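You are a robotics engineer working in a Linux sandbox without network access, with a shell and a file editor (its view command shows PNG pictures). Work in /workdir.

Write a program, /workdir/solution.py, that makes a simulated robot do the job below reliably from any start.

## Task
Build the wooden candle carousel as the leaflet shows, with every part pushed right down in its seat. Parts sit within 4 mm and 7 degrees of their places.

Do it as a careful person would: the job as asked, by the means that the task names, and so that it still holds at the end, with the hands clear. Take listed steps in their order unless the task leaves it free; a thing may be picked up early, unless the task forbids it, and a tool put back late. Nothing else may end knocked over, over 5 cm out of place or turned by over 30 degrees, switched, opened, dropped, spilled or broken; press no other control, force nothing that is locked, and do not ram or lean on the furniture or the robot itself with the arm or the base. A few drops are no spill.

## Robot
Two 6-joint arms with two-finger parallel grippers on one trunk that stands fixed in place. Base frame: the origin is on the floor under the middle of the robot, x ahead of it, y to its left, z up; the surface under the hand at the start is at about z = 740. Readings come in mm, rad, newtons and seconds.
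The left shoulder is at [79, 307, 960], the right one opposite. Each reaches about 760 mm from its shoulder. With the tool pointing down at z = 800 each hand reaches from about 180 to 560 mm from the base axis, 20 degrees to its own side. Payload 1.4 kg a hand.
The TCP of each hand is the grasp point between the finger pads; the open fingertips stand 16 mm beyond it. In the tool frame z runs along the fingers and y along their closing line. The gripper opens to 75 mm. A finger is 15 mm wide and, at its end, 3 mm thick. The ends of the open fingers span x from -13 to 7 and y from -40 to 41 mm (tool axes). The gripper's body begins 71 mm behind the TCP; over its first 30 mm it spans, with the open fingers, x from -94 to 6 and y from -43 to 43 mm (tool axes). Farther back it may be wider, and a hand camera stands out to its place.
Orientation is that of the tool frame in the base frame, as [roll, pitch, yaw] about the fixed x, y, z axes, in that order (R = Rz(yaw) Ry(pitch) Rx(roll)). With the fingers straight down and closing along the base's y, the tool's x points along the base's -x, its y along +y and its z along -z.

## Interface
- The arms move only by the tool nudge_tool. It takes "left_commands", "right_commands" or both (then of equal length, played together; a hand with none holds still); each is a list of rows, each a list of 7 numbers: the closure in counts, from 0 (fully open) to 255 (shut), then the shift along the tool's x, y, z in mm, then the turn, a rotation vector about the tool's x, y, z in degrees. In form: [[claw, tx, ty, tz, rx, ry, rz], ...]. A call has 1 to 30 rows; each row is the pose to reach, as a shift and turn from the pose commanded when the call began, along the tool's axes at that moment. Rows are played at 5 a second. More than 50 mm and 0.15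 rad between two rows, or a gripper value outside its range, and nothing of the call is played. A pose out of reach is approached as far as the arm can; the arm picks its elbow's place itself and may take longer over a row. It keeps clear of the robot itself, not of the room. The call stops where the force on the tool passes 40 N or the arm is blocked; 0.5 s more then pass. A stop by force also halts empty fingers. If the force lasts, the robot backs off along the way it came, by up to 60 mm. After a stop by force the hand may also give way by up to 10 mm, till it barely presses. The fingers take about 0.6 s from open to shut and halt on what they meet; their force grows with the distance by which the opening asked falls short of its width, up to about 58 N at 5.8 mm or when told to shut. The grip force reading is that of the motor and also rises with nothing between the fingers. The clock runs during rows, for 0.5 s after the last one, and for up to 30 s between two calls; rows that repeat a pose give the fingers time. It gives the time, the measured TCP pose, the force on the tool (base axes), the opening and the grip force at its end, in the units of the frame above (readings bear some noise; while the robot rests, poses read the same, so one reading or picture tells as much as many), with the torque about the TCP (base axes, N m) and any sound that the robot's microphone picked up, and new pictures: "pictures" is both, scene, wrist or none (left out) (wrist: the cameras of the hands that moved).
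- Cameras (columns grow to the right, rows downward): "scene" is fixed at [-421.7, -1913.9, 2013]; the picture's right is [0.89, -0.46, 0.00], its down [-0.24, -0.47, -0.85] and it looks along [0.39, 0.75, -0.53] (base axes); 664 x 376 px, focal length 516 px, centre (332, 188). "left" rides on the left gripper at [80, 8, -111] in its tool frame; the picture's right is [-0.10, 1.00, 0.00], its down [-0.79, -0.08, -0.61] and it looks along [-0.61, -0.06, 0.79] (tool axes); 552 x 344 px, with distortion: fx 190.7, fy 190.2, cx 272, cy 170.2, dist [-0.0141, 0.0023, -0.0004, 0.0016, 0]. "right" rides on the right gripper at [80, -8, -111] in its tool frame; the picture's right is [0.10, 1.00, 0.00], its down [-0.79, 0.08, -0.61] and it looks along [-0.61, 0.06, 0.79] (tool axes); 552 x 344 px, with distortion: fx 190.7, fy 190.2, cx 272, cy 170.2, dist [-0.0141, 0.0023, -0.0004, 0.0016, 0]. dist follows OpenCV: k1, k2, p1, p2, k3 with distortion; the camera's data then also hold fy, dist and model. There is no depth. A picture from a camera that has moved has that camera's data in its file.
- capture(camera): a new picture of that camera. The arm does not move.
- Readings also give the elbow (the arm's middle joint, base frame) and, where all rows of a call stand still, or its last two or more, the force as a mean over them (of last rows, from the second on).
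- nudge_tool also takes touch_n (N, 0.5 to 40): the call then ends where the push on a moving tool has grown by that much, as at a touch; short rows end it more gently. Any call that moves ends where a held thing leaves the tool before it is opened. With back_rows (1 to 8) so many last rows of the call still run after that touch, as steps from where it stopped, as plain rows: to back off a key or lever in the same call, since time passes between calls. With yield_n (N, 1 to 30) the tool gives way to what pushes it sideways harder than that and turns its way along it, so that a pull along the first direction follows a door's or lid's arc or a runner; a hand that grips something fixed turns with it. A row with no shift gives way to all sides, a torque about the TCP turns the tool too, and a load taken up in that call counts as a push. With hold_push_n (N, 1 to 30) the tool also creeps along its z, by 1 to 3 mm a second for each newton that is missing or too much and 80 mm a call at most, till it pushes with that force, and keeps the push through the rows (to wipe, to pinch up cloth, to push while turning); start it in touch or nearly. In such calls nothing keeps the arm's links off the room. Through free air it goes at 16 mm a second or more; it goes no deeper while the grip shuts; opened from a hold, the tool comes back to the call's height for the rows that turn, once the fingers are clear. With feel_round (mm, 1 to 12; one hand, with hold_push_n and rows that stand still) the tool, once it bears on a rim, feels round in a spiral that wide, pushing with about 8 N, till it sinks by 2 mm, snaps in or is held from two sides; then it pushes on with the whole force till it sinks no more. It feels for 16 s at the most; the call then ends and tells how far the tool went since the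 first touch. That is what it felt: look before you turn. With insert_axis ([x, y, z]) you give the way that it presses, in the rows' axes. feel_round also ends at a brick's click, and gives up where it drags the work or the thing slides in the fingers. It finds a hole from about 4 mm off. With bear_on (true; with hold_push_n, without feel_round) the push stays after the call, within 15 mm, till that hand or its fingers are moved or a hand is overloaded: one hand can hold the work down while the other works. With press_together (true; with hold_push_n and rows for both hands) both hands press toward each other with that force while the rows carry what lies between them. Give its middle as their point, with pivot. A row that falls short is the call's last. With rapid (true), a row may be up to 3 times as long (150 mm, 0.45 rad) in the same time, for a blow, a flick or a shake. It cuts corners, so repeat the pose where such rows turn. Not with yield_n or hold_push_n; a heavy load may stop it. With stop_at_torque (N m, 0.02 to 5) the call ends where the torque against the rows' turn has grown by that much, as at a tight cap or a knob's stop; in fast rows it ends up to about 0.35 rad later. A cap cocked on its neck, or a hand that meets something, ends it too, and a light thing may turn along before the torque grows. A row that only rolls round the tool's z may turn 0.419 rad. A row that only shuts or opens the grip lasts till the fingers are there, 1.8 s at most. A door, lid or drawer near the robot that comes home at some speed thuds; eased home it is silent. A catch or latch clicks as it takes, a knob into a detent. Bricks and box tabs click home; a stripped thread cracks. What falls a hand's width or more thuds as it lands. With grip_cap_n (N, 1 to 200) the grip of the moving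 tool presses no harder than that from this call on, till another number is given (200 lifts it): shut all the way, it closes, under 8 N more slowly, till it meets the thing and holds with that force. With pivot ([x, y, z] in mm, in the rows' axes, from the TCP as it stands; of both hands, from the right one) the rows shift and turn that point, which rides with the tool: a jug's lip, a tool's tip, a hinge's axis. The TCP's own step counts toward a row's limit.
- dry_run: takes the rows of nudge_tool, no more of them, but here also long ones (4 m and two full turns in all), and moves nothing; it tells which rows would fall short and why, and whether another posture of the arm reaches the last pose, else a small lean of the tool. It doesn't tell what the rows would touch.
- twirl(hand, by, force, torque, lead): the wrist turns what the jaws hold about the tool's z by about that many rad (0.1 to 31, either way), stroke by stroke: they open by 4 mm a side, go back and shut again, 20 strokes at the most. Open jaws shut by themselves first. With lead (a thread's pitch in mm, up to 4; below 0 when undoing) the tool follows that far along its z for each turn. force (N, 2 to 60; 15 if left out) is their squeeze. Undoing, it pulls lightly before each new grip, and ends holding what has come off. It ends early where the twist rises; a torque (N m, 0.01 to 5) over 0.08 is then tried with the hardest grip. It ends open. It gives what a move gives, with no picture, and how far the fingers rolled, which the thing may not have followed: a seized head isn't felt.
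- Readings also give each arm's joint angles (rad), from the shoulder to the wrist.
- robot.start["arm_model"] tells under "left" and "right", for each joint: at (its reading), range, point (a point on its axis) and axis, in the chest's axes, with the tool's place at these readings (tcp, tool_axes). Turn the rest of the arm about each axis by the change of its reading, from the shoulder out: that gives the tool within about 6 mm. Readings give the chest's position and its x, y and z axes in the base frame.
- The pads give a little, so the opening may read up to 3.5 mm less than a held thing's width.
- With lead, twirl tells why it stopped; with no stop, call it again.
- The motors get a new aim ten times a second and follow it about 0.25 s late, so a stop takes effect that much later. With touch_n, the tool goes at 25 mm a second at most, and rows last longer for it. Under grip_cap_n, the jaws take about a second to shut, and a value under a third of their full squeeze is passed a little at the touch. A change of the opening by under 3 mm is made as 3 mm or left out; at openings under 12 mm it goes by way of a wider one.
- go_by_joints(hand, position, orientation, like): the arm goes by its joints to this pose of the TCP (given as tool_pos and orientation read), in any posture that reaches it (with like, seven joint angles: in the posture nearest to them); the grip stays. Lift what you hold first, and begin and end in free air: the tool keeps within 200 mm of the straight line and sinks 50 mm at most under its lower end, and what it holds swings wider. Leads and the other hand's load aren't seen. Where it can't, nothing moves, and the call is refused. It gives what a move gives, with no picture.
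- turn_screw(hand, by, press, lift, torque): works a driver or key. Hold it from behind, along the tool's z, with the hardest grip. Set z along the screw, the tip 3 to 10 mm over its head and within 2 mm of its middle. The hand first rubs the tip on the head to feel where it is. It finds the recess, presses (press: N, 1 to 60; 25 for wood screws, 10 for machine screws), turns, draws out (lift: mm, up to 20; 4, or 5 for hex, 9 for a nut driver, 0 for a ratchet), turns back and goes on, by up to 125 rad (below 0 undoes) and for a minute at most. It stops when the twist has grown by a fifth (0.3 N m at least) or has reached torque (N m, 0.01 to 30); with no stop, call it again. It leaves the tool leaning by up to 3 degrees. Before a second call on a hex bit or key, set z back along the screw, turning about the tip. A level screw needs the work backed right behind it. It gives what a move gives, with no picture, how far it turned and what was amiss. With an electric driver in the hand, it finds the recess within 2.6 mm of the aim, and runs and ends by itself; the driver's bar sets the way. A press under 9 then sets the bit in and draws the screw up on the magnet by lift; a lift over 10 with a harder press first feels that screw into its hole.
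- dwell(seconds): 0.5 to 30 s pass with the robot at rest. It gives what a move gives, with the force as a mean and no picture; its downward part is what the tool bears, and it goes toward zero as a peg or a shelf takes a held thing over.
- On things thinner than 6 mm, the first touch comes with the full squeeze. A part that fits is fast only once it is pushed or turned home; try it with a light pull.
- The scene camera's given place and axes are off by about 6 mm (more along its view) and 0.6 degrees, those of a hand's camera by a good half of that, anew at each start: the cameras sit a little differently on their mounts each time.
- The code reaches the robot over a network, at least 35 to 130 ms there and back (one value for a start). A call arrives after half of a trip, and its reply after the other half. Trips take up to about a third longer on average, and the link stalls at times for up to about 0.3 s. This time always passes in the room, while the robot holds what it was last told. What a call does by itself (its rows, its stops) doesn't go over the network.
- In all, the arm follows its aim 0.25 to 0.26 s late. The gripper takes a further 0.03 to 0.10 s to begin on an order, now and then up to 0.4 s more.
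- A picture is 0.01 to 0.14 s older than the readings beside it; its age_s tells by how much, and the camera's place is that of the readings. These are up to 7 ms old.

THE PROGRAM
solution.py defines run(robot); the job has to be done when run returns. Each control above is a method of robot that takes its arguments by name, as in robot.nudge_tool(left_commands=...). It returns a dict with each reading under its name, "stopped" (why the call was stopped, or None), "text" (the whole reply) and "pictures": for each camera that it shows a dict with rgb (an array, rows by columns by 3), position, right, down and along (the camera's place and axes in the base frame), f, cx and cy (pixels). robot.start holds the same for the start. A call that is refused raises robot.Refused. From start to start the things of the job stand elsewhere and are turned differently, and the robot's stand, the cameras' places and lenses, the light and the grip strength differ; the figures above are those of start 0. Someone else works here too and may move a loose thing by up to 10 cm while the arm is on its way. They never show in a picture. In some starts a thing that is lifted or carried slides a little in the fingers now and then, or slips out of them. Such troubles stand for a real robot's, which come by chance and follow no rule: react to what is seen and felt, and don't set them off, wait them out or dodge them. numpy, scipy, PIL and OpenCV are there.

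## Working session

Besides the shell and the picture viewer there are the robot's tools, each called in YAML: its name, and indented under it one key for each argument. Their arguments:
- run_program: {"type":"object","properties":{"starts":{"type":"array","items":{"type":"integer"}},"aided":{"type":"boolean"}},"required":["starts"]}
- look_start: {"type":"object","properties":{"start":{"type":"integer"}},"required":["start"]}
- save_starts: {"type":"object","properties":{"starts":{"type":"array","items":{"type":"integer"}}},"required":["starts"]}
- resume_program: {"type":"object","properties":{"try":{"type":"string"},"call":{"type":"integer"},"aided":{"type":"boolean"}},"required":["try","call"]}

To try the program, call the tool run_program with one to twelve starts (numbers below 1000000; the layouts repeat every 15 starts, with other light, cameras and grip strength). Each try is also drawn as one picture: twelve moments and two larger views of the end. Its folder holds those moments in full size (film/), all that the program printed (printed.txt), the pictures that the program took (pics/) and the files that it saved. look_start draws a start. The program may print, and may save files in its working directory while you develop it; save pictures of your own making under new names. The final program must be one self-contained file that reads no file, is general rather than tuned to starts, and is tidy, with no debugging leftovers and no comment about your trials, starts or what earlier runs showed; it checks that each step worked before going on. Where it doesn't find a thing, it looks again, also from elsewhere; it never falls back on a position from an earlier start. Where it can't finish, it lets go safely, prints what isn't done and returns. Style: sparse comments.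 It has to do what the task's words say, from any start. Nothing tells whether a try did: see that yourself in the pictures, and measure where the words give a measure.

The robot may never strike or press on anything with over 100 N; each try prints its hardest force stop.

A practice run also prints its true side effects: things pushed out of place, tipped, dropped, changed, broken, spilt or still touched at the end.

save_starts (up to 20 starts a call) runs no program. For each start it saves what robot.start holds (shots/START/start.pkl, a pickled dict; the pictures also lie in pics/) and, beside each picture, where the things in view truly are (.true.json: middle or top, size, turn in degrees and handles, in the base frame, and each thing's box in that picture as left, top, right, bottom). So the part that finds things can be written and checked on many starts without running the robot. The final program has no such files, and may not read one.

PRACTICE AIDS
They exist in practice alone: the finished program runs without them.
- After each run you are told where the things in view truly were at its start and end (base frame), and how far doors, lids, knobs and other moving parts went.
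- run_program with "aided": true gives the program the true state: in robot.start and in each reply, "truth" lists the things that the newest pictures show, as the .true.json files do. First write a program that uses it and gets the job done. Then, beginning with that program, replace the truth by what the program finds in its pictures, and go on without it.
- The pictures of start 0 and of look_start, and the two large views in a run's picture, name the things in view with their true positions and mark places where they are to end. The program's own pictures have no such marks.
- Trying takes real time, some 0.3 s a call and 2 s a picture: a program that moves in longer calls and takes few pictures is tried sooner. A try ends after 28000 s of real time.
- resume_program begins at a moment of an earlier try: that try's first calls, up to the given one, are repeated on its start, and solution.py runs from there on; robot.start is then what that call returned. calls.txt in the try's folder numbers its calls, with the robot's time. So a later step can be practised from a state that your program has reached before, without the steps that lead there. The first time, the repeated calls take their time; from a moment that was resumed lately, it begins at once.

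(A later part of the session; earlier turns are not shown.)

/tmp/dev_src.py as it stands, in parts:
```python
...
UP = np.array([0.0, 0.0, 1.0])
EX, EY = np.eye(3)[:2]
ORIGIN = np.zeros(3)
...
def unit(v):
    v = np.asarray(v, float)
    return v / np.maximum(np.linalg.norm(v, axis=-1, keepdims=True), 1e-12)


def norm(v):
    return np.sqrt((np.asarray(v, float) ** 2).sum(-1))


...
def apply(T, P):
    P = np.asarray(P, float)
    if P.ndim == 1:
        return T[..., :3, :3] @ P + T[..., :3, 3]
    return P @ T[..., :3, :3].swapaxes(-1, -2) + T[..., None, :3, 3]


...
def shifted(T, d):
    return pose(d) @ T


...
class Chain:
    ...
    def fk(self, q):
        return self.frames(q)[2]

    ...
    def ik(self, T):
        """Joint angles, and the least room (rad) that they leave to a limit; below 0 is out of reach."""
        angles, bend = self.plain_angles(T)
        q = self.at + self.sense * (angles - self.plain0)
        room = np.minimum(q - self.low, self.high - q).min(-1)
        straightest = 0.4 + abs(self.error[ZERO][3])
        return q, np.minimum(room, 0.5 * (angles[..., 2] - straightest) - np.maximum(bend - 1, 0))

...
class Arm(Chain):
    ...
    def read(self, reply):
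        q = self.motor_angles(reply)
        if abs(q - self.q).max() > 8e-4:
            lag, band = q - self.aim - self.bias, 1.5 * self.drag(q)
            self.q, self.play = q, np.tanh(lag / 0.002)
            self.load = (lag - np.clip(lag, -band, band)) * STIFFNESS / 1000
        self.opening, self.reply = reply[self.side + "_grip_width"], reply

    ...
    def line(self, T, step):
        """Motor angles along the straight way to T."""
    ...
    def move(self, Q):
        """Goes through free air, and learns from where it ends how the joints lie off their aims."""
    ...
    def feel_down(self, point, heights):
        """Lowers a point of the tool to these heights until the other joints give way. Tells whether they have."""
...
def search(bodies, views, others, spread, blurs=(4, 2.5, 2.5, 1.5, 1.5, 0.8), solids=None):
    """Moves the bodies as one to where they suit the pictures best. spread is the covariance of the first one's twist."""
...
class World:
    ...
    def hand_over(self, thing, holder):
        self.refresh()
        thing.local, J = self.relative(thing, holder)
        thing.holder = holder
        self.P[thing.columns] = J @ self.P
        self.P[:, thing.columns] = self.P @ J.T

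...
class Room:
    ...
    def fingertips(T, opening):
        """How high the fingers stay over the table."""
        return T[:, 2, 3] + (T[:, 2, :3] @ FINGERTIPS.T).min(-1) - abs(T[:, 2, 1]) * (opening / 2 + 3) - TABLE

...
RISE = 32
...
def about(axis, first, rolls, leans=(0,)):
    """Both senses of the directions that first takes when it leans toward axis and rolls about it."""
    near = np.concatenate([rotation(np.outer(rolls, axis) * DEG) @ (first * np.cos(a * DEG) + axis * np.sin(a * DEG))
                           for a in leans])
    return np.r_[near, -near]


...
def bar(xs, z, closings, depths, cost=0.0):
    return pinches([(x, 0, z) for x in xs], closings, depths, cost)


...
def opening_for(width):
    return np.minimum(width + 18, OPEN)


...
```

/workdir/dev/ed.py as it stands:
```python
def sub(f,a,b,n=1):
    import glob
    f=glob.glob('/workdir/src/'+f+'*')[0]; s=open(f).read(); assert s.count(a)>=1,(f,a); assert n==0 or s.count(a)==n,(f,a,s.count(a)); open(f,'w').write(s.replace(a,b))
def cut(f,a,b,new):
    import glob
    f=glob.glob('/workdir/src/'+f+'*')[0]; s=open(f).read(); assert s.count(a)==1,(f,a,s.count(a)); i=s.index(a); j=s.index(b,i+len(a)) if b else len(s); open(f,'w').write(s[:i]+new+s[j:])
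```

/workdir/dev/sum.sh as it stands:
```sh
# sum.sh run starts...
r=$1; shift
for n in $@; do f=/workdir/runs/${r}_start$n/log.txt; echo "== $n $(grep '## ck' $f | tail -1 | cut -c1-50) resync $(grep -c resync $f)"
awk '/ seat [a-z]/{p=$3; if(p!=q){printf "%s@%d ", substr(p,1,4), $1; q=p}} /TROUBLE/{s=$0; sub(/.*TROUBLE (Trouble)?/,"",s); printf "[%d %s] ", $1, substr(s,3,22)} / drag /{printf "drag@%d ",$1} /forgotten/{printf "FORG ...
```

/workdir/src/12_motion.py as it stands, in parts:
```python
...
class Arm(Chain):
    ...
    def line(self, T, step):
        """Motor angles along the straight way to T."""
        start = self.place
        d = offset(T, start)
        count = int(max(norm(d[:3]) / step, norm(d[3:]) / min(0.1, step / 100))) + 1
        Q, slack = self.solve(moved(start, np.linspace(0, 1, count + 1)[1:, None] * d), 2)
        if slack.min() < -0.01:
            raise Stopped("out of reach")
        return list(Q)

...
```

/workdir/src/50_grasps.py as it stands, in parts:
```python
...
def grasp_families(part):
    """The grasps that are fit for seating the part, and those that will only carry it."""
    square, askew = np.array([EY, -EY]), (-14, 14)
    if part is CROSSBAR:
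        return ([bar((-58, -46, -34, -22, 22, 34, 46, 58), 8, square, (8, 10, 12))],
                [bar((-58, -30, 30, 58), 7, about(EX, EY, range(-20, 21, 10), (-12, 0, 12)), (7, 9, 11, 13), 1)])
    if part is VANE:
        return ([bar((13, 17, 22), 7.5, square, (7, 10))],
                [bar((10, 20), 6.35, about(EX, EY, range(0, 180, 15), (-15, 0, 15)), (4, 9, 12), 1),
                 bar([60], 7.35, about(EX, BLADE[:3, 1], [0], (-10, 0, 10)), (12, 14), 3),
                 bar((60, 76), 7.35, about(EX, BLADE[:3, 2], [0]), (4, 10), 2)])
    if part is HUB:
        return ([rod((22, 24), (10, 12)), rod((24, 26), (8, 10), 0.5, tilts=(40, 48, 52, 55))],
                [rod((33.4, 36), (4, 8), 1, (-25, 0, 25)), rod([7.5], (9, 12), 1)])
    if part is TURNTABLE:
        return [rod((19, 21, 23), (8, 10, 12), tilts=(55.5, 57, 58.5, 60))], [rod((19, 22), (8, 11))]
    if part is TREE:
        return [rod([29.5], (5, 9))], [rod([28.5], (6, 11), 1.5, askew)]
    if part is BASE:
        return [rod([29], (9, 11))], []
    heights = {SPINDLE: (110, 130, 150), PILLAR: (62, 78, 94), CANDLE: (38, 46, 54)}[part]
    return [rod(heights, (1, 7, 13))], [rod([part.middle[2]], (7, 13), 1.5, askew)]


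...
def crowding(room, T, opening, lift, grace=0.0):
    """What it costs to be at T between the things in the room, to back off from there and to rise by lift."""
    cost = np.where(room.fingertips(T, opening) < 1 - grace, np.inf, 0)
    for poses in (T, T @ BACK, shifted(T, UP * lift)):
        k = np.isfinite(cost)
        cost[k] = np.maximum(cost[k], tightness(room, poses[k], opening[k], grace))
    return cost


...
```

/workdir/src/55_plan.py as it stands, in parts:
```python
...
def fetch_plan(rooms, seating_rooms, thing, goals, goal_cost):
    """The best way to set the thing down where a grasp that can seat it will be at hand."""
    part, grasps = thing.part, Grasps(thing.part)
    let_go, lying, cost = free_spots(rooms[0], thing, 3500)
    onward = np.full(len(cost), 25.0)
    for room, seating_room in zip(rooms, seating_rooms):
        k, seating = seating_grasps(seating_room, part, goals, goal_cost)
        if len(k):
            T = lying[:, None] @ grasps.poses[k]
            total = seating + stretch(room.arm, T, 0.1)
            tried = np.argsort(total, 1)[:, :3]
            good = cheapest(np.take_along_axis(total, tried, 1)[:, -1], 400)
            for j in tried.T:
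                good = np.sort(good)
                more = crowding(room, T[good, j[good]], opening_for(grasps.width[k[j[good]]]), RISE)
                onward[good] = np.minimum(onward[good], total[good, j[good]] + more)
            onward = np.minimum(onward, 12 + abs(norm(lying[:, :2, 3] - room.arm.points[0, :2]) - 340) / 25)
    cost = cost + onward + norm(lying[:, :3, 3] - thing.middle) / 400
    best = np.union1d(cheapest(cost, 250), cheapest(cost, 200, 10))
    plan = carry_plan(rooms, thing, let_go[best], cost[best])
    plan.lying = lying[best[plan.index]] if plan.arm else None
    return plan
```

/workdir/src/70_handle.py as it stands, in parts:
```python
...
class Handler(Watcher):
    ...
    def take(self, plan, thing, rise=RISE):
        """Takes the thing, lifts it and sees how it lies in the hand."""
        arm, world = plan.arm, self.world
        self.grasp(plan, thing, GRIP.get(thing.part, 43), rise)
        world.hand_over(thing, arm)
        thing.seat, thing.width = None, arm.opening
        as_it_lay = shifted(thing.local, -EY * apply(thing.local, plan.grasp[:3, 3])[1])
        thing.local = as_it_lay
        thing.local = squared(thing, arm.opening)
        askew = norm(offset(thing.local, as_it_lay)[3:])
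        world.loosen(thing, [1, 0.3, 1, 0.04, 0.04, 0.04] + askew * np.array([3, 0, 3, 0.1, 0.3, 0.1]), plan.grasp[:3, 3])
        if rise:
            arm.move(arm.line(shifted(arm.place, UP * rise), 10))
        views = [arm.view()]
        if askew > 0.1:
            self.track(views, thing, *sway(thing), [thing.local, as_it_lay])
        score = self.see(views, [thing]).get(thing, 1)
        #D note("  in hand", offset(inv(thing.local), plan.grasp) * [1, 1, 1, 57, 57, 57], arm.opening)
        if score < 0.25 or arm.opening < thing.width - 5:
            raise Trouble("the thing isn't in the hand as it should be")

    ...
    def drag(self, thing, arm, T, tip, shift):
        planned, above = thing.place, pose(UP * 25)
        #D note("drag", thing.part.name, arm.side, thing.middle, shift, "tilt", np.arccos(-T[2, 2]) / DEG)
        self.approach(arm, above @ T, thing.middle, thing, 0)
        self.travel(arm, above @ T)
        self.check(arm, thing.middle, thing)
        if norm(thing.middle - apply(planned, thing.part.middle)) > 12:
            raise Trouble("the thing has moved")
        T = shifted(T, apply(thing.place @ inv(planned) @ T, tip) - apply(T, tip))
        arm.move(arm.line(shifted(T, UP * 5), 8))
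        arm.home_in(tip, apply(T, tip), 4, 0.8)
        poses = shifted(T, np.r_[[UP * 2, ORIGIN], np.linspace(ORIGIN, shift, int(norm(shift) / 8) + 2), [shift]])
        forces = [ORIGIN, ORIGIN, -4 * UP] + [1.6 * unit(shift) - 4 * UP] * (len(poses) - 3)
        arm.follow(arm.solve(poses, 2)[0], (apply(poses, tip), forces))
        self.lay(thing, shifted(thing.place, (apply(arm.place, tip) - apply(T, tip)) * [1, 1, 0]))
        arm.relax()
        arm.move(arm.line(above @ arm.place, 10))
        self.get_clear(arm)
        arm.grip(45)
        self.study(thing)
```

```bash
cd /workdir; export OMP_NUM_THREADS=1 OPENBLAS_NUM_THREADS=1; cat > /tmp/e4.py <<'EOF'
exec(open('/workdir/dev/ed.py').read())
sub('50_','room.fingertips(T, opening) < 1 - grace,','room.fingertips(T, opening) < 1 - max(grace, 0),')
sub('55_','opening_for(grasps.width[k[j[good]]]), RISE)','opening_for(grasps.width[k[j[good]]]), RISE, -4)')
sub('12_','''        if slack.min() < -0.01:
''','''        if slack.min() < min(self.ik(self.fk(self.q))[1], 0) - 0.02:
''')
sub('70_','''        world.hand_over(thing, arm)
        thing.seat, thing.width''','''        lifted = shifted(thing.place @ plan.grasp, UP * rise)
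        world.hand_over(thing, arm)
        thing.seat, thing.width''')
sub('70_','arm.move(arm.line(shifted(arm.place, UP * rise), 10))','arm.move(arm.line(lifted, 10))')
sub('70_','''        poses = shifted(T, np.r_[[UP * 2, ORIGIN], np.linspace(ORIGIN, shift, int(norm(shift) / 8) + 2), [shift]])
        forces = [ORIGIN, ORIGIN, -4 * UP] + [1.6 * unit(shift) - 4 * UP] * (len(poses) - 3)
''','''        arm.feel_down(tip, apply(T, tip)[2] - np.array([0, 2, 4]))
        poses = shifted(T, np.r_[[ORIGIN] * 2, np.linspace(ORIGIN, shift, int(norm(shift) / 7) + 2), [shift]])
        forces = [-2 * UP, -4 * UP, -4 * UP] + [1.6 * unit(shift) - 4 * UP] * (len(poses) - 3)
''')
EOF
python3 /tmp/e4.py; P='home_in\|see#\|homed\|  seen\|at grasp\|lookout\|sunk\|pressed\|eased\|resync\|## ck\|width\|touch\|slid'; sh dev/sum.sh 036 12 4; grep -n "TROUBLE\|NOWAY" runs/036_start12/log.txt | cut -c1-170
```

```text
== 12 1749.8 ## ck 39 cpu 277 real 3196 rss 216 353 resync 3
spin@161 turn@227 tree@309 pill@558 cand@710 [973 no place to set it dow] [975 no place to set it dow] [991 a thing had to be look] cros@1019 hub@1112 [1210 a thing had to be look] vane@1233 [1322 a thing had to be look] [1330 a thing had to be look] [1348 a thing had to be look] [1469 a thing had to be look] [1749 the thing isn't in the] 
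== 4 2050.1 ## ck 36 cpu 798 real 4344 rss 240 350 resync 1
spin@163 turn@235 tree@307 [454 opped('stopped in row ] [461 a thing had to be look] [753 a thing had to be look] pill@1348 cand@1484 cros@1836 hub@1944 vane@2012 
379: 973.0 TROUBLE Trouble('no place to set it down')
382: 975.1 TROUBLE Trouble('no place to set it down')
391: 991.8 TROUBLE Trouble('a thing had to be looked for')
497:1210.4 TROUBLE Trouble('a thing had to be looked for')
555:1322.1 TROUBLE Trouble('a thing had to be looked for')
565:1330.6 TROUBLE Trouble('a thing had to be looked for')
576:1348.0 TROUBLE Trouble('a thing had to be looked for')
635:1469.6 TROUBLE Trouble('a thing had to be looked for')
683:1574.3 NOWAY 24 left [ 276.  508. 1036.  206. -158. 1007.] f [30.  25.9] b [30.  21.7] l [231.   27.1] h None slack [26.9 40.7]
684:1574.3 NOWAY 10 left [ 276.  508. 1036.  206. -158. 1007.] f [30.  25.9] b [30.  21.7] l [231.   27.1] h None slack [26.9 40.7]
731:1682.0 NOWAY 24 left [ 275.  509. 1044.  196. -164. 1037.] f [30. 30.] b [30.  29.3] l [233.2  32.4] h None slack [25.8 54.9]
757:1715.8 NOWAY 24 left [ 196. -164. 1039.  277.  508. 1037.] f [27.5 30. ] b [26.6 30. ] l [ 32.1 232.1] h None slack [54.8 26.8]
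766:1749.8 TROUBLE Trouble("the thing isn't in the hand as it should be")
```

```bash
cd /workdir; export OMP_NUM_THREADS=1 OPENBLAS_NUM_THREADS=1; sed -n '368,392p;488,497p;548,577p;626,635p;755,767p' runs/036_start12/log.txt | grep -v "## ck\|home_in" | cut -c1-150; cat src/45_room.py | sed -n 1,156p
```

```text
 946.9   released [-0.1  0.  -0.3] [-0.   0.7 -0. ] Fz -5.5 w 30.7
 946.9 grasp vane right c3.9 w18 at [15. -8. 13.] tilt 42->28 from [ 492. -394.  753.] to [ 479. -550.  754.]
 962.7     see#110 v197 boar 0.74 cros 0.69 vane 0.55 vane 0.56
 964.4     see#111 v198 boar 0.66 cros 0.66 vane 0.53 vane 0.54
 969.4   at grasp [ 0.6 -0.5  0.4 -0.2  0.   0. ]
 971.4   width 9.0 of 17.8
 973.0     see#112 v199 vane* 0.48
 973.0   in hand [ 20.3   8.8   6.4 -60.1  88.2  12.9] 9.0
 973.0 TROUBLE Trouble('no place to set it down')
 975.1     see#113 v200 vane* 0.54
 975.1 TROUBLE Trouble('no place to set it down')
 977.3     see#114 v201 vane* 0.55
 977.3 set down vane [291.8  99.  757.1] 39.7
 983.4     see#115 v202 rack 0.74 vane* 0.48
 991.8     see#116 v203 rack 0.75 vane 0.05
 991.8 look for vane [242.2  87.6 751.4]
 991.8   found 0 0.63 [271.6 110.7 748.3]
 991.8     see#117 v203 vane 0.63
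 991.8 TROUBLE Trouble('a thing had to be looked for')
1187.7     see#143 v243 boar 0.52 vane* 0.52
1196.1     see#144 v244 boar 0.52 vane 0.47
1196.1 look for vane [ 286.3 -579.1  746.4]
1196.1   found 0 0.47 [ 286.5 -579.5  745.8]
1205.3     see#145 v245 vane 0.49
1205.3   found 1 0.48 [ 286.5 -578.4  746.7]
1210.4     see#146 v246 vane 0.44
1210.4   found 2 0.47 [ 286.4 -578.3  746.8]
1210.4     see#147 v246 vane 0.43
1210.4 TROUBLE Trouble('a thing had to be looked for')
1313.8 grasp vane right c1.2 w9 at [12.  0. 16.] tilt 33->29 from [ 253. -422.  754.] to [ 345. -184.  928.]
1317.8     see#162 v266 boar 0.55 vane 0.47
1317.8 look for vane [ 284.4 -450.9  746.9]
1317.8   found 0 0.49 [ 361.5 -386.3  768.1]
1322.1     see#163 v267 vane 0.52
1322.1   found 1 0.53 [ 285.  -452.1  747.6]
1322.1     see#164 v267 vane 0.50
1322.1 TROUBLE Trouble('a thing had to be looked for')
1325.9 direct right c1.1 w9 at [ 9.  0. 13.] tilt 34->29 from [ 253. -422.  755.] to [ 345. -184.  928.]
1325.9 grasp vane right c1.1 w9 at [ 9.  0. 13.] tilt 34->29 from [ 253. -422.  755.] to [ 345. -184.  928.]
1328.7     see#165 v268 boar 0.55 vane 0.48
1330.6     see#166 v269 boar 0.48 vane 0.01
1330.6 look for vane [ 283.9 -451.1  747.7]
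1330.6   found 0 0.65 [ 213.8 -438.8  751.6]
1330.6     see#167 v269 vane 0.65
1330.6 TROUBLE Trouble('a thing had to be looked for')
1333.8 direct none
1333.8 spun none
1333.8 fetch right c5.9 w16 at [ 16. -11.   7.] tilt 30->39 from [ 400. -650.  746.] to [ 486. -343.  758.]
1333.8 grasp vane right c5.9 w16 at [ 16. -11.   7.] tilt 30->39 from [ 400. -650.  746.] to [ 486. -343.  758.]
1341.3     see#168 v270 boar 0.52 vane 0.45
1341.3 look for vane [ 435.7 -673.4  752.3]
1341.3   found 0 0.47 [ 434.7 -672.4  753.8]
1348.0     see#169 v271 vane 0.53
1348.0 TROUBLE Trouble('a thing had to be looked for')
1438.5 spun none
1438.5 fetch right c4.0 w18 at [  7. -10.  11.] tilt 37->35 from [ 625. -569.  754.] to [ 476. -388.  754.]
1438.5 grasp vane right c4.0 w18 at [  7. -10.  11.] tilt 37->35 from [ 625. -569.  754.] to [ 476. -388.  754.]
1457.7     see#184 v291 vane 0.60 vane 0.45
1457.7 look for vane [ 608.4 -610.6  747.1]
1457.7   found 0 0.48 [ 608.6 -611.3  746.5]
1462.1     see#185 v292 vane 0.49
1462.1   found 1 0.49 [ 608.4 -611.4  745.7]
1469.6     see#186 v293 vane 0.57
1469.6 TROUBLE Trouble('a thing had to be looked for')
1715.8 fetch right c4.6 w18 at [  8. -11.  12.] tilt 35->33 from [ 625. -571.  754.] to [ 502. -381.  754.]
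1715.8 grasp vane right c4.6 w18 at [  8. -11.  12.] tilt 35->33 from [ 625. -571.  754.] to [ 502. -381.  754.]
1715.8 NOWAY 24 left [ 196. -164. 1039.  277.  508. 1037.] f [27.5 30. ] b [26.6 30. ] l [ 32.1 232.1] h None slack [54.8 26.8]
1735.0     see#221 v339 vane 0.47
1736.6     see#222 v340 vane 0.51
1745.9   at grasp [ 0.   0.4  0.9  0.1 -0.3 -0.7]
1748.1   width 12.0 of 17.9
1749.8     see#223 v341 vane* 0.15
1749.8   in hand [ 0.4  0.8 -0.4 29.2 15.5 -0.6] 12.0
1749.8 TROUBLE Trouble("the thing isn't in the hand as it should be")

# ---------------------------------------------------------------- free room

def ball(centre, radius):
    return Round([(0.6 * radius, -radius), (radius, -0.4 * radius), (radius, 0.4 * radius), (0.6 * radius, radius)]).corners + centre


BODY = Shape([box((-95, 6.5), (-43, 43), (-92, -62)), box((-97, -60), (-25, 25), (-111, -90)),
              Round([(30, -205), (30, -90)], at=(-45, 0)), box((-20, 70), (-12, 12), (-129, -119)), Block(CAMERA.corners[:8])])
BODY_TIPS = np.concatenate([CAMERA.corners[:8], PALM.corners[:8], ring(30, 20) * 30 + [-45, 0, -205]])
FINGERTIPS = np.array([(6.5, 0, 16), (-5, 0, 16), (-13, 0, 2), (-32, 0, -18)])
CHEST = Shape([box((-60, 160), (-440, 440), (700, 872)), box((-60, 30), (-70, 70), (872, 1400))]
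              + [Round([(58, 872), (58, 990), (30, 1025)], at=(60, y)) for y in (-300, 300)])


def links(arm, Q):
    """The arm between its elbow and its hand as rods: two ends and a radius."""
    P, axes, T = arm.frames(Q)
    across = axes[..., 3, :] * 15
    return [(P[..., 2, :], P[..., 3, :], 45), (P[..., 3, :] - across, P[..., 3, :] + across, 42),
            (P[..., 3, :], apply(T, arm.wrist) + axes[..., 4, :] * -65, 38)]


def parked(arm):
    return arm.ik(pose([290, 510 * arm.sign, 1040]) @ aimed(0.7 * arm.sign, 0.3))[0]


def is_parked(arm):
    return norm(arm.q - parked(arm)) < 0.12


@functools.lru_cache(12)
def arm_cloud(arm, posture):
    """Points that lie well around the arm."""
    q = np.array(posture)
    rods = links(arm, q) + [(*arm.frames(q)[0][1:3], 50)] + [(*apply(arm.fk(q), [[x, 0, -120], [0, 0, -20]]), 45) for x in (-60, 70)]
    return thinned(np.concatenate([ball(p, r + 25) for a, b, r in rods for p in between(a, b, 25)]), 20)


def near_box(P, corners, margin):
    return P[((P > corners.min(0) - margin) & (P < corners.max(0) + margin)).all(1)]


def least_gap(shape, T, P, opening=None):
    """For each place of the shape, the least gap to the points. With opening, of a pair of fingers."""
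    least = np.full(len(T), FAR)
    P = near_box(P, T[:, :3, 3], norm(shape.middle) + shape.radius + FAR + OPEN / 2) if len(T) else P
    for k in range(0, len(T), 16):
        some = T[k:k + 16]
        centres = apply(some, shape.middle * [1, opening is None, 1])
        half = 0 if opening is None else np.broadcast_to(opening, len(T))[k:k + 16, None] / 2
        near = near_box(P, centres, shape.radius + FAR + np.max(half))
        if len(near):
            back = inv(some).astype(np.float32)
            X = near @ back[:, :3, :3].swapaxes(1, 2) + back[:, None, :3, 3]
            if opening is not None:
                X[..., 1] = abs(X[..., 1]) - half
            least[k:k + 16] = shape.gap(X).min(1)
    return least


class Room:
    """What an arm has to keep clear of, as points. The other arm is parked, or in each of the given postures."""

    def __init__(self, world, arm, but=(), spacing=2.5, postures=None):
        self.arm, self.span, self.clutter = arm, world.span, cKDTree(world.clutter)
        bodies = [t.body for t in world.things if t not in but and t.holder is not arm]
        clouds = [arm_cloud(arm.other, tuple(q.round(2))) for q in ([parked(arm.other)] if postures is None else postures)]
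        self.points = np.concatenate([apply(T, coarse(shape, spacing)) for shape, T in bodies]
                                     + [world.clutter, *clouds]).astype(np.float32)
        self.tall = cKDTree(thinned(self.points[self.points[:, 2] > TABLE + 15], 12))

    def around(self, centre, radius):
        nearby = copy.copy(self)
        nearby.points = self.points[norm(self.points - centre) < radius]
        return nearby

    @staticmethod
    def fingertips(T, opening):
        """How high the fingers stay over the table."""
        return T[:, 2, 3] + (T[:, 2, :3] @ FINGERTIPS.T).min(-1) - abs(T[:, 2, 1]) * (opening / 2 + 3) - TABLE

    def fingers(self, T, opening, table=True):
        return np.minimum(least_gap(FINGER, T, self.points, opening), self.fingertips(T, opening) if table else FAR)

    def body(self, T):
        tips = apply(T, BODY_TIPS)
        return np.min([least_gap(BODY, T, self.points), tips[..., 2].min(-1) - TABLE, CHEST.distance(tips).min(-1)], 0)

    def links(self, Q):
        rods = links(self.arm, Q)
        P = [(a + t * (b - a), r) for (a, b, r), count in zip(rods, (7, 2, 3)) for t in np.linspace(0, 1, count)]
        P, radius = np.array([p for p, _ in P]), np.array([r for _, r in P])[:, None]
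        gaps = np.minimum(self.tall.query(P, distance_upper_bound=45 + FAR)[0], P[..., 2] - TABLE)
        gaps[-3:] = np.minimum(gaps[-3:], CHEST.distance(P[-3:]))
        return (gaps - radius).min(0)

    def load(self, part, T):
        return np.minimum(least_gap(part, T, self.points), apply(T, part.corners)[..., 2].min(-1) - TABLE)

    def gaps(self, Q, opening, held=None):
        """The least gap of the arm, its hand and what it holds, at each of these motor angles."""
        T = self.arm.hand(Q)
        gaps = [self.fingers(T, opening), self.body(T), self.links(Q)]
        return np.min(gaps + ([self.load(held.part, T @ held.local)] if held else []), 0)

    def way(self, start, goal, opening, held, margin):
        """Corners of a free way between two postures. Near its ends it may be as tight as they are."""
        arm, ends = self.arm, np.array([start, goal])
        tight, spots = self.gaps(ends, opening, held), arm.fk(ends)

        def free(a, b):
            Q = np.linspace(a, b, int(abs(b - a).max() / 0.03) + 2)
            for some in (Q[3::6], Q):
                if len(some):
                    T = arm.fk(some)
                    away = norm(offset(T[:, None], spots) * [1, 1, 1, 100, 100, 100])
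                    need = np.minimum((np.minimum(tight - 2, 6) + 0.006 * margin * np.maximum(away - 30, 0)).min(1), margin)
                    if (T[:, 2, 3] > 1200).any() or (self.gaps(some, opening, held) < need).any():
                        return False
            return True

        if free(start, goal):
            return [start, goal]
        trees = [[start]], [[goal]]
        for k in range(160):
            grown, other = trees[k % 2], trees[1 - k % 2]
            chain = grown[RANDOM.integers(len(grown)) if k > 12 else 0]
            far = arm.fk(chain[-1] + RANDOM.uniform(0, 0.1 + 0.6 * (k > 5)) * (other[0][0] - chain[-1]))
            inward = unit((arm.points[0] - far[:3, 3]) * [1, 1, 0])
            far = moved(far, np.r_[UP * RANDOM.uniform(30, 200) + inward * RANDOM.uniform(0, 120) * (k % 4 > 1), 0, 0, 0]
                        + RANDOM.normal(size=6) * [1, 1, 0, 0.01, 0.01, 0.01] * min(k, 40))
            q, room = arm.ik(far)
            if room < 0.05 or not free(chain[-1], q):
                continue
            grown.append(chain + [q])
            for rest in sorted(other, key=lambda c: norm(c[-1] - q) + norm(np.diff(c, axis=0)).sum())[:3]:
                if free(q, rest[-1]):
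                    corners = grown[-1] + rest[::-1]
                    return shortened(corners[::-1] if k % 2 else corners, free)
        return None


def shortened(corners, free):
    k = 1
    while k < len(corners) - 1:
        if free(corners[k - 1], corners[k + 1]):
            del corners[k]
        else:
            k += 1
    return corners


@functools.cache
def coarse(shape, spacing):
    return thinned(shape.surface, spacing * (1.6 if shape.radius > 95 else 1))
```

```bash
cd /workdir; cat > /tmp/t6.py <<'EOF'
import re,glob
for f in sorted(glob.glob('/workdir/runs/036_start*/log.txt')):
    L=open(f).read().split('\n'); cur=None
    for l in L:
        if ' grasp ' in l and 'at grasp' not in l or 'END' in l:
            if cur and not re.search(r'w9 .*to \[.* 9[23]\d\.\]',cur[0]): print(f[23:25],' | '.join(cur))
            cur=[re.sub(r' +',' ',l.split('vane')[1])[6:]] if ' grasp vane' in l else None
            if cur: cur[0]=re.sub(r'from \[.*?(\d+\.)\] to',r'z\1 to',cur[0])
        elif cur:
            if ' width ' in l: cur.append(l.split('width')[1].strip())
            if 'in hand' in l: cur.append(' '.join('%.0f'%float(x) for x in re.findall(r'-?\d+\.?\d*',l.split('hand')[1])[:6]))
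            if 'TROUBLE' in l: cur.append('!'+l.split('(')[1][1:16])
            if 'set down' in l: cur.append('down '+l.split()[-1])
            if 'look for' in l: cur.append('LF')
EOF
python3 /tmp/t6.py | cut -c1-200
```

```text
10  c8.0 w13 at [ 25. -11. 6.] tilt 23->60 z745. to [ 414. -142. 758.] | 12.0 of 12.7 | 1 2 -0 0 0 -1 | down -3.4
10  c2.4 w9 at [12. 0. 14.] tilt 31->30 z756. to [ 423. -120. 754.] | 8.8 of 9.5 | -3 0 4 0 2 1 | down -3.7
11  c4.2 w13 at [14. -5. 17.] tilt 43->35 z755. to [262. -84. 754.] | 8.7 of 12.8 | -0 5 4 -31 2 1 | down -3.5 | LF
12  c3.9 w18 at [15. -8. 13.] tilt 42->28 z753. to [ 479. -550. 754.] | 9.0 of 17.8 | 20 9 6 -60 88 13 | !no place to set | !no place to set | down 39.7 | LF | !a thing had to 
12  c5.6 w14 at [ 21. -12. 9.] tilt 13->32 z747. to [ 308. -543. 758.] | 12.2 of 13.8 | 1 1 -2 12 -0 2 | down -3.7 | LF | !a thing had to 
12  c2.7 w16 at [20. -6. 13.] tilt 7->19 z753. to [ 255. -425. 754.] | 15.0 of 15.7 | -1 -2 1 2 -0 2 | down -4.0
12  c5.9 w16 at [ 16. -11. 7.] tilt 30->39 z746. to [ 486. -343. 758.] | LF | !a thing had to 
12  c2.2 w15 at [17. -1. 9.] tilt 25->25 z755. to [320. 113. 754.] | 9.0 of 14.5 | -4 2 -4 -29 3 3 | down 4.0
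12  c4.0 w18 at [ 7. -10. 11.] tilt 37->35 z754. to [ 476. -388. 754.] | LF | !a thing had to 
12  c3.5 w18 at [ 7. -10. 11.] tilt 33->35 z754. to [ 544. -410. 754.] | 11.8 of 17.9 | -4 -2 1 10 -0 -6 | down -3.8
12  c7.6 w16 at [ 16. -11. 5.] tilt 31->50 z745. to [ 481. -348. 762.] | 12.0 of 16.0 | 1 -0 0 0 15 1 | down -3.7
12  c5.7 w16 at [ 18. -12. 7.] tilt 22->40 z746. to [ 486. -363. 758.] | 12.0 of 15.6 | -2 0 -1 -0 -16 3 | down -3.5
12  c4.6 w18 at [ 8. -11. 12.] tilt 35->33 z754. to [ 502. -381. 754.] | 12.0 of 17.9 | 0 1 -0 29 16 -1 | !the thing isn't
13  c2.6 w9 at [13. 0. 17.] tilt 38->30 z753. to [ 535. -121. 754.] | 9.0 of 9.5 | 1 -0 -0 1 2 0 | down -3.8
13  c2.7 w15 at [20. -2. 10.] tilt 5->3 z753. to [ 355. -528. 754.] | 9.0 of 14.5 | 2 2 -5 -29 4 1 | down 4.6
13  c4.2 w18 at [ 8. -10. 12.] tilt 31->32 z754. to [ 390. -413. 754.] | 12.2 of 18.4 | -8 -4 -5 31 -4 -48 | down 7.2 | LF | !a thing had to 
14  c6.5 w16 at [ 18. -12. 7.] tilt 16->46 z745. to [ 295. -490. 758.] | 12.1 of 16.1 | 1 -0 -0 0 16 -1 | down -3.7
14  c6.1 w16 at [ 14. -11. 7.] tilt 15->50 z746. to [ 298. -616. 758.] | 12.1 of 16.0 | 7 2 -1 -1 16 2 | down 3.0
14  c9.0 w18 at [19. 9. 8.] tilt 42->61 z765. to [ 597. -438. 765.] | LF | !a thing had to  | LF
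2/  c6.3 w13 at [ 24. -11. 6.] tilt 16->56 z746. to [ 378. -272. 758.] | 12.0 of 12.7 | -2 -1 0 -0 0 0 | down -3.2
2/  c2.9 w15 at [22. -2. 9.] tilt 33->35 z754. to [ 359. -510. 754.] | 9.1 of 14.5 | -1 2 1 -33 7 3 | down 4.1
2/  c3.9 w16 at [ 16. -10. 12.] tilt 29->29 z754. to [ 368. -520. 754.] | 14.9 of 15.7 | -0 -0 0 -2 -1 -0 | down -3.9
3/  c3.4 w9 at [22. 0. 16.] tilt 29->51 z754. to [ 337. -186. 754.] | 9.2 of 9.5 | -0 0 -1 -0 -0 0 | down -3.6
4/  c3.7 w15 at [23. -2. 9.] tilt 32->42 z753. to [ 617. -134. 754.] | 9.2 of 14.5 | 1 2 3 -33 6 2 | down 3.8
4/  c5.2 w12 at [15. 2. 17.] tilt 33->60 z754. to [ 644. -324. 755.] | 9.0 of 11.5 | 0 -2 0 16 -1 -0 | down -3.9
6/  c3.6 w11 at [19. -3. 18.] tilt 14->16 z766. to [ 331. -222. 754.] | 10.3 of 11.3 | -1 1 3 -14 3 0 | down -3.8
6/  c3.2 w18 at [ 3. -8. 12.] tilt 34->34 z753. to [ 566. -161. 754.] | 14.9 of 17.8 | -5 -1 1 6 6 -18 | down -4.0
6/  c2.1 w15 at [ 7. -1. 9.] tilt 25->25 z753. to [ 577. -193. 754.] | 9.0 of 14.5 | 1 1 -13 -22 -6 3 | down 5.3 | LF | !a thing had to 
8/  c5.9 w32 at [59. -7. 17.] tilt 38->11 z757. to [ 386. -455. 754.] | 29.2 of 31.7 | -1 2 2 -1 4 -10 | down -4.0 | LF | !a thing had to  | !the thing has m | LF
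8/  c5.9 w13 at [ 21. -12. 6.] tilt 4->49 z744. to [ 389. -492. 758.] | 12.0 of 12.7 | -1 0 -0 0 0 0 | down -3.6
8/  c2.6 w15 at [ 8. -4. 14.] tilt 8->3 z753. to [ 376. -464. 754.] | 9.2 of 14.5 | 0 4 -0 -30 -0 0 | down -3.9
8/  c4.9 w16 at [27. -7. 13.] tilt 50->52 z752. to [ 640. -188. 754.] | 14.7 of 15.7 | 2 1 0 -0 3 1 | down -2.9
9/  c7.4 w14 at [ 22. -12. 9.] tilt 11->49 z746. to [ 488. -268. 758.] | 12.0 of 13.8 | -1 2 -2 12 1 2 | down 5.2
9/  c2.2 w15 at [ 7. -2. 9.] tilt 17->18 z754. to [ 536. -266. 754.] | 9.2 of 14.5 | 1 1 -3 -28 5 0 | down 2.7
```

```bash
cd /workdir; export OMP_NUM_THREADS=1 OPENBLAS_NUM_THREADS=1; cat > /tmp/e5.py <<'EOF'
exec(open('/workdir/dev/ed.py').read())
sub('50_','''                [bar((10, 20), 6.35, about(EX, EY, range(0, 180, 15), (-15, 0, 15)), (4, 9, 12), 1),
''','''                [bar((10, 20), 6.35, about(EX, EY, (0, 90), (-15, 0, 15)), (4, 9, 12), 1),
                 bar((10, 20), 6.35, about(EX, EY, (15, 75, 105, 165), (-15, 0, 15)), (4, 9, 12), 1.5),
                 bar((10, 20), 6.35, about(EX, EY, (30, 45, 60, 120, 135, 150)), (4, 9, 12), 2),
''')
EOF
python3 /tmp/e5.py; cat dev/allk.sh; (sh dev/allk.sh 0 1 2 3 4 5 6 7 8 9 10 11 12 13 14 > /tmp/allk.txt 2>&1; cat /tmp/allk.txt | cut -c1-250)
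```

```text
export OMP_NUM_THREADS=1 OPENBLAS_NUM_THREADS=1
echo ${@:-0 1 2 3 4 5 6 7 8 9 10 11 12 13 14} | tr ' ' '\n' | xargs -P2 -I{} sh -c 'timeout 900 python3 /workdir/dev/kinsim.py {} ${SEED:-0} 2>&1 | tr "\n" ";"; echo'
Not done: crossbar (1), hub (1), vane (6);twin, merit = examine(VANE, shifted(T, UP * drop), views, others, leeway(VANE));                  ~~~~~~~^^^^^^^^^^^^^^^^^^^^^^^^^^^^^^^^^^^^^^^^^^^^^^^^^^^^^^^^^^;  File "/tmp/dev_src.py", line 1861, in exam
Not done: vane (6);twin, merit = examine(VANE, shifted(T, UP * drop), views, others, leeway(VANE));                  ~~~~~~~^^^^^^^^^^^^^^^^^^^^^^^^^^^^^^^^^^^^^^^^^^^^^^^^^^^^^^^^^^;  File "/tmp/dev_src.py", line 1861, in examine;    views, spread =
Not done: vane (6);twin, merit = examine(VANE, shifted(T, UP * drop), views, others, leeway(VANE));                  ~~~~~~~^^^^^^^^^^^^^^^^^^^^^^^^^^^^^^^^^^^^^^^^^^^^^^^^^^^^^^^^^^;  File "/tmp/dev_src.py", line 1861, in examine;    views, spread =
Not done: crossbar (1), hub (1), vane (6);twin, merit = examine(VANE, shifted(T, UP * drop), views, others, leeway(VANE));                  ~~~~~~~^^^^^^^^^^^^^^^^^^^^^^^^^^^^^^^^^^^^^^^^^^^^^^^^^^^^^^^^^^;  File "/tmp/dev_src.py", line 1861, in exam
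Not done: crossbar (1), hub (1), vane (6);twin, merit = examine(VANE, shifted(T, UP * drop), views, others, leeway(VANE));                  ~~~~~~~^^^^^^^^^^^^^^^^^^^^^^^^^^^^^^^^^^^^^^^^^^^^^^^^^^^^^^^^^^;  File "/tmp/dev_src.py", line 1861, in exam
Not done: vane (6);twin, merit = examine(VANE, shifted(T, UP * drop), views, others, leeway(VANE));                  ~~~~~~~^^^^^^^^^^^^^^^^^^^^^^^^^^^^^^^^^^^^^^^^^^^^^^^^^^^^^^^^^^;  File "/tmp/dev_src.py", line 1861, in examine;    views, spread =
Not done: vane (6);twin, merit = examine(VANE, shifted(T, UP * drop), views, others, leeway(VANE));                  ~~~~~~~^^^^^^^^^^^^^^^^^^^^^^^^^^^^^^^^^^^^^^^^^^^^^^^^^^^^^^^^^^;  File "/tmp/dev_src.py", line 1861, in examine;    views, spread =
Not done: vane (6);twin, merit = examine(VANE, shifted(T, UP * drop), views, others, leeway(VANE));                  ~~~~~~~^^^^^^^^^^^^^^^^^^^^^^^^^^^^^^^^^^^^^^^^^^^^^^^^^^^^^^^^^^;  File "/tmp/dev_src.py", line 1861, in examine;    views, spread =
Not done: crossbar (1), hub (1), vane (6);twin, merit = examine(VANE, shifted(T, UP * drop), views, others, leeway(VANE));                  ~~~~~~~^^^^^^^^^^^^^^^^^^^^^^^^^^^^^^^^^^^^^^^^^^^^^^^^^^^^^^^^^^;  File "/tmp/dev_src.py", line 1861, in exam
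Not done: vane (6);twin, merit = examine(VANE, shifted(T, UP * drop), views, others, leeway(VANE));                  ~~~~~~~^^^^^^^^^^^^^^^^^^^^^^^^^^^^^^^^^^^^^^^^^^^^^^^^^^^^^^^^^^;  File "/tmp/dev_src.py", line 1861, in examine;    views, spread =
Not done: crossbar (1), hub (1), vane (6);twin, merit = examine(VANE, shifted(T, UP * drop), views, others, leeway(VANE));                  ~~~~~~~^^^^^^^^^^^^^^^^^^^^^^^^^^^^^^^^^^^^^^^^^^^^^^^^^^^^^^^^^^;  File "/tmp/dev_src.py", line 1861, in exam
Not done: vane (6);twin, merit = examine(VANE, shifted(T, UP * drop), views, others, leeway(VANE));                  ~~~~~~~^^^^^^^^^^^^^^^^^^^^^^^^^^^^^^^^^^^^^^^^^^^^^^^^^^^^^^^^^^;  File "/tmp/dev_src.py", line 1861, in examine;    views, spread =
Not done: crossbar (1), hub (1), vane (6);twin, merit = examine(VANE, shifted(T, UP * drop), views, others, leeway(VANE));                  ~~~~~~~^^^^^^^^^^^^^^^^^^^^^^^^^^^^^^^^^^^^^^^^^^^^^^^^^^^^^^^^^^;  File "/tmp/dev_src.py", line 1861, in exam
Not done: crossbar (1), hub (1), vane (6);twin, merit = examine(VANE, shifted(T, UP * drop), views, others, leeway(VANE));                  ~~~~~~~^^^^^^^^^^^^^^^^^^^^^^^^^^^^^^^^^^^^^^^^^^^^^^^^^^^^^^^^^^;  File "/tmp/dev_src.py", line 1861, in exam
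Not done: vane (6);twin, merit = examine(VANE, shifted(T, UP * drop), views, others, leeway(VANE));                  ~~~~~~~^^^^^^^^^^^^^^^^^^^^^^^^^^^^^^^^^^^^^^^^^^^^^^^^^^^^^^^^^^;  File "/tmp/dev_src.py", line 1861, in examine;    views, spread =
```

```bash
cd /workdir; export OMP_NUM_THREADS=1 OPENBLAS_NUM_THREADS=1; cat dev/kinsim.py | cut -c1-220
```

```text
# kinematic stand-in without pictures: kinsim.py layout [seed] [checkpoint]
import sys,os,pickle; sys.path.insert(0,'/workdir/dev'); from build import source
N=int(sys.argv[1]); len(sys.argv)>3 or os.system(f'rm -rf /tmp/k{N}'); os.makedirs(f'/tmp/k{N}',exist_ok=True); os.chdir(f'/tmp/k{N}')
exec(compile(source(True),'/tmp/dev_src.py','exec')); open('/tmp/dev_src.py','w').write(source(True)); RESUME=None
exec(compile(open('/workdir/dev/trace.py').read(),'/workdir/dev/trace.py','exec'))
RANDOM=np.random.default_rng(int(sys.argv[2]) if len(sys.argv)>2 else 0)
class Fake:
    class Refused(Exception): pass
    start=pickle.load(open(f'/workdir/shots/{N}/start.pkl','rb'))
def tick(a,n): a.reply=dict(time=now()+n)
def follow(s,Q,push=None,claws=None,**k):
    Q=np.array(Q); tick(s,.2*len(Q)+.7)
    if not s.allows(Q): note('!! not allowed',s.ik(s.fk(Q))[1].min(),CHEST.distance(apply(s.fk(Q),BODY_TIPS)).min())
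    R=Room(JOB.world,s,[t for t in JOB.world.things if t is FOCUS[0]]); T=s.hand(Q); g=[R.fingers(T,s.opening).min(),R.body(T).min(),R.links(Q).min()]
    if min(g[0]+2,g[1],g[2])<2: note('!! tight',np.array(g),[f.name for f in traceback.extract_stack()][-4:-1])
    s.q=s.aim=Q[-1]; return np.zeros(6)
def send(s,aims,claws=None,**k): s.q=s.aim=np.array(aims[-1]); tick(s,.2*len(aims)+.7)
def grip(s,opening,force=None,rows=1): s.opening=FOCUS[1] if opening==0 else min(opening,75); tick(s,.2*rows+.7)
FOCUS=[None,0]; _grasp=Handler.grasp
def grasp(s,plan,thing,*a,**k): FOCUS[:]=thing,plan.width; return _grasp(s,plan,thing,*a,**k)
_drag=Handler.drag
def drag(s,thing,*a): FOCUS[:]=thing,0; return _drag(s,thing,*a)
Handler.drag=drag; Handler.grasp=grasp; DRAG=DRAG*1e-6; DRAG_BY_LOAD=DRAG_BY_LOAD*0
Arm.follow,Arm.send,Arm.grip=follow,send,grip; Arm.sync=lambda s:None; Arm.view=lambda s:tick(s,1); Arm.feel_down=lambda s,p,h:s.lower(p,h[0]+1,2) or True
Watcher.look_for=None; Watcher.see=lambda s,v,things:{t:.7 for t in things}; Watcher.track=lambda *a:None; Fitting.where=lambda *a:None
PARTS={p.name:p for p in KIT}
def start(s):
    if len(sys.argv)>3: return restore(s,pickle.load(open(sys.argv[3],'rb')))
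    s.world=w=World(s.arms,np.diag(np.tile(ERROR_SPREAD*.01,2)**2))
    for a in s.arms: a.q=a.aim=parked(a)
    for n,T in pickle.load(open(f'/workdir/v/found{N}.pkl','rb')): s.lay(w.add(PARTS[n],T),T)
    w.clutter=pickle.load(open(f'/workdir/v/clutter{N}.pkl','rb')); y=[t.middle[1] for t in w.things]+[-300,300]; w.span=max(min(y),-620),min(max(y),620)
Job.start=start
_advance=Job.advance
def advance(s,step):
    t=time.process_time()
    try: return _advance(s,step)
    finally: COUNT[step.part.name]+=1
Job.advance=advance
run(Fake()); L=open('log.txt').read()
print(N,'t',round(now()),'cpu',round(time.process_time()),{k[:4]:v for k,v in COUNT.items() if k!='ck'},'trouble',L.count('TROUBLE'),'tight',L.count('!!'))
```

```bash
cd /workdir; export OMP_NUM_THREADS=1 OPENBLAS_NUM_THREADS=1; sed -i 's/^Watcher.look_for=None;/Watcher.turn_over=lambda *a:False; Watcher.look_for=None;/' dev/kinsim.py; (timeout 570 sh dev/allk.sh 0 1 2 3 4 5 6 7 8 9 10 11 12 13 14 > /tmp/allk.txt 2>&1; cat /tmp/allk.txt | cut -c1-250)
```

```text
The carousel is built.;0 t 1249 cpu 75 {'trou': 0, 't0': 23.900000000000002, 'spin': 1, 'turn': 1, 'tree': 4, 'nowa': 1, 'pill': 2, 'cand': 4, 'cros': 2, 'hub': 1, 'vane': 6} trouble 0 tight 0;
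The carousel is built.;1 t 1304 cpu 90 {'trou': 0, 't0': 25.3, 'spin': 1, 'turn': 1, 'tree': 3, 'pill': 2, 'cand': 4, 'cros': 4, 'hub': 1, 'vane': 8} trouble 0 tight 0;
The carousel is built.;2 t 1444 cpu 115 {'trou': 2, 't0': 24.700000000000003, 'spin': 1, 'turn': 1, 'tree': 4, 'pill': 2, 'cand': 4, 'cros': 1, 'hub': 1, 'vane': 17, 'nowa': 2} trouble 2 tight 0;
The carousel is built.;3 t 1411 cpu 112 {'trou': 0, 't0': 0.0, 'spin': 1, 'turn': 1, 'tree': 4, 'pill': 2, 'cand': 4, 'cros': 2, 'hub': 3, 'vane': 11} trouble 0 tight 1;
The carousel is built.;5 t 1258 cpu 71 {'trou': 0, 't0': 28.300000000000004, 'spin': 1, 'turn': 1, 'tree': 4, 'pill': 2, 'cand': 4, 'cros': 1, 'hub': 1, 'vane': 7} trouble 0 tight 0;
The carousel is built.;4 t 1365 cpu 100 {'trou': 0, 't0': 24.900000000000002, 'spin': 1, 'turn': 1, 'tree': 4, 'pill': 2, 'cand': 4, 'cros': 3, 'hub': 1, 'vane': 10} trouble 0 tight 0;
The carousel is built.;6 t 1355 cpu 107 {'trou': 0, 't0': 25.500000000000004, 'spin': 1, 'turn': 4, 'tree': 4, 'pill': 2, 'cand': 4, 'cros': 1, 'hub': 1, 'vane': 9, 'nowa': 1} trouble 0 tight 0;
The carousel is built.;7 t 1389 cpu 106 {'trou': 0, 't0': 24.900000000000006, 'spin': 1, 'turn': 1, 'tree': 4, 'pill': 2, 'cand': 4, 'cros': 3, 'hub': 1, 'vane': 11} trouble 0 tight 0;
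The carousel is built.;8 t 1337 cpu 91 {'trou': 0, 't0': 26.700000000000003, 'spin': 1, 'turn': 1, 'tree': 4, 'nowa': 1, 'pill': 2, 'cand': 4, 'cros': 4, 'hub': 1, 'vane': 8} trouble 0 tight 0;
The carousel is built.;9 t 1518 cpu 117 {'trou': 1, 't0': 25.500000000000007, 'spin': 1, 'turn': 1, 'tree': 4, 'pill': 2, 'cand': 4, 'cros': 5, 'hub': 1, 'vane': 14} trouble 1 tight 0;
```

```bash
cd /workdir; export OMP_NUM_THREADS=1 OPENBLAS_NUM_THREADS=1; pkill -f kinsim; (timeout 570 sh dev/allk.sh 10 11 12 13 14 > /tmp/allk.txt 2>&1; cat /tmp/allk.txt | cut -c1-250); grep -A200 "seat hub" /tmp/k2/log.txt | grep "grasp vane\|TROUBLE\|grasp hub\|drag\|set down" | cut -c1-130; grep "TROUBLE\|!!" /tmp/k9/log.txt /tmp/k3/log.txt | cut -c1-150
```

```text
The carousel is built.;11 t 1356 cpu 72 {'trou': 0, 't0': 25.100000000000005, 'spin': 1, 'turn': 1, 'tree': 4, 'pill': 2, 'cand': 4, 'cros': 4, 'hub': 1, 'vane': 7} trouble 0 tight 0;
The carousel is built.;10 t 1483 cpu 139 {'trou': 7, 't0': 0.0, 'spin': 1, 'turn': 1, 'tree': 3, 'pill': 2, 'cand': 4, 'cros': 4, 'hub': 1, 'vane': 22} trouble 7 tight 0;
The carousel is built.;12 t 1440 cpu 102 {'trou': 0, 't0': 24.700000000000006, 'spin': 1, 'turn': 1, 'tree': 5, 'pill': 2, 'cand': 4, 'cros': 2, 'hub': 1, 'vane': 11} trouble 0 tight 0;
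The carousel is built.;13 t 1405 cpu 96 {'trou': 0, 't0': 28.100000000000005, 'spin': 1, 'turn': 1, 'tree': 5, 'pill': 2, 'cand': 4, 'cros': 3, 'hub': 3, 'vane': 8} trouble 0 tight 0;
The carousel is built.;14 t 1327 cpu 88 {'trou': 0, 't0': 24.3, 'spin': 1, 'turn': 2, 'tree': 3, 'pill': 2, 'cand': 4, 'cros': 1, 'hub': 1, 'vane': 11} trouble 0 tight 0;
 832.4 grasp vane right c1.1 w9 at [12.  0. 16.] tilt 35->30 from [ 367. -336.  754.] to [511. -93. 925.]
 890.8 grasp vane right c2.4 w9 at [19.  0. 16.] tilt 36->37 from [ 511. -280.  765.] to [ 471. -106.  925.]
 943.5 grasp vane right c2.8 w9 at [17.  0. 17.] tilt 45->22 from [ 667. -335.  755.] to [ 487. -120.  925.]
1001.2 grasp vane right c5.9 w16 at [ 19. -12.   7.] tilt 9->46 from [ 409. -430.  745.] to [ 365. -151.  758.]
1023.4 set down vane [ 389.6 -204.7  783.9] 20.3
1040.7 grasp vane right c3.8 w15 at [23. -2.  9.] tilt 41->42 from [ 576. -476.  753.] to [ 375. -505.  754.]
1059.0 set down vane [ 317.2 -394.3  756.6] 4.1
1075.3 grasp vane right c4.0 w9 at [22.  0. 16.] tilt 51->30 from [ 309. -394.  754.] to [475. -86. 925.]
1124.4 grasp vane right c4.9 w16 at [ 16. -10.  12.] tilt 29->29 from [ 634. -391.  754.] to [ 350. -513.  754.]
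1147.6 set down vane [ 349.6 -513.2  754.5] -3.9
1164.9 grasp hub right c3.0 w14 at [-2. -3. 43.] tilt 30->30 from [ 491. -100.  910.] to [ 491. -100.  910.]
1188.7 grasp vane right c1.1 w9 at [18.  0. 16.] tilt 51->30 from [ 347. -510.  754.] to [ 482. -119.  925.]
1241.2 grasp vane left c18.1 w3 at [74. -9.  2.] tilt 37->61 from [ 384. -192.  745.] to [294. 166. 799.]
1245.7 TROUBLE Trouble('no free way')
1259.8 TROUBLE Trouble('no grasp')
1259.8 grasp vane right c33.9 w3 at [78. -8.  2.] tilt 34->52 from [ 384. -192.  745.] to [247.  14. 774.]
1274.7 set down vane [246.7  14.  773.7] -2.8
1291.4 grasp vane right c7.9 w16 at [ 14. -11.   7.] tilt 14->50 from [241.  18. 745.] to [326. 203. 758.]
1308.5 set down vane [302.2 206.2 754.5] 0.4
1324.0 grasp hub right c2.9 w14 at [ 2. -3. 43.] tilt 30->30 from [ 491. -100.  910.] to [ 491. -100.  910.]
1347.2 grasp hub right c2.4 w14 at [ 5.  0. 42.] tilt 38->38 from [ 491. -100.  910.] to [ 491. -100.  910.]
1368.1 grasp vane right c1.4 w9 at [21.  0. 17.] tilt 46->23 from [301. 204. 754.] to [ 474. -112.  924.]
/tmp/k9/log.txt: 990.6 TROUBLE Unfit()
/tmp/k3/log.txt:1100.6 !! tight [ 6.1  1.6 29.4] ['set_down', 'let_go', 'move']
```

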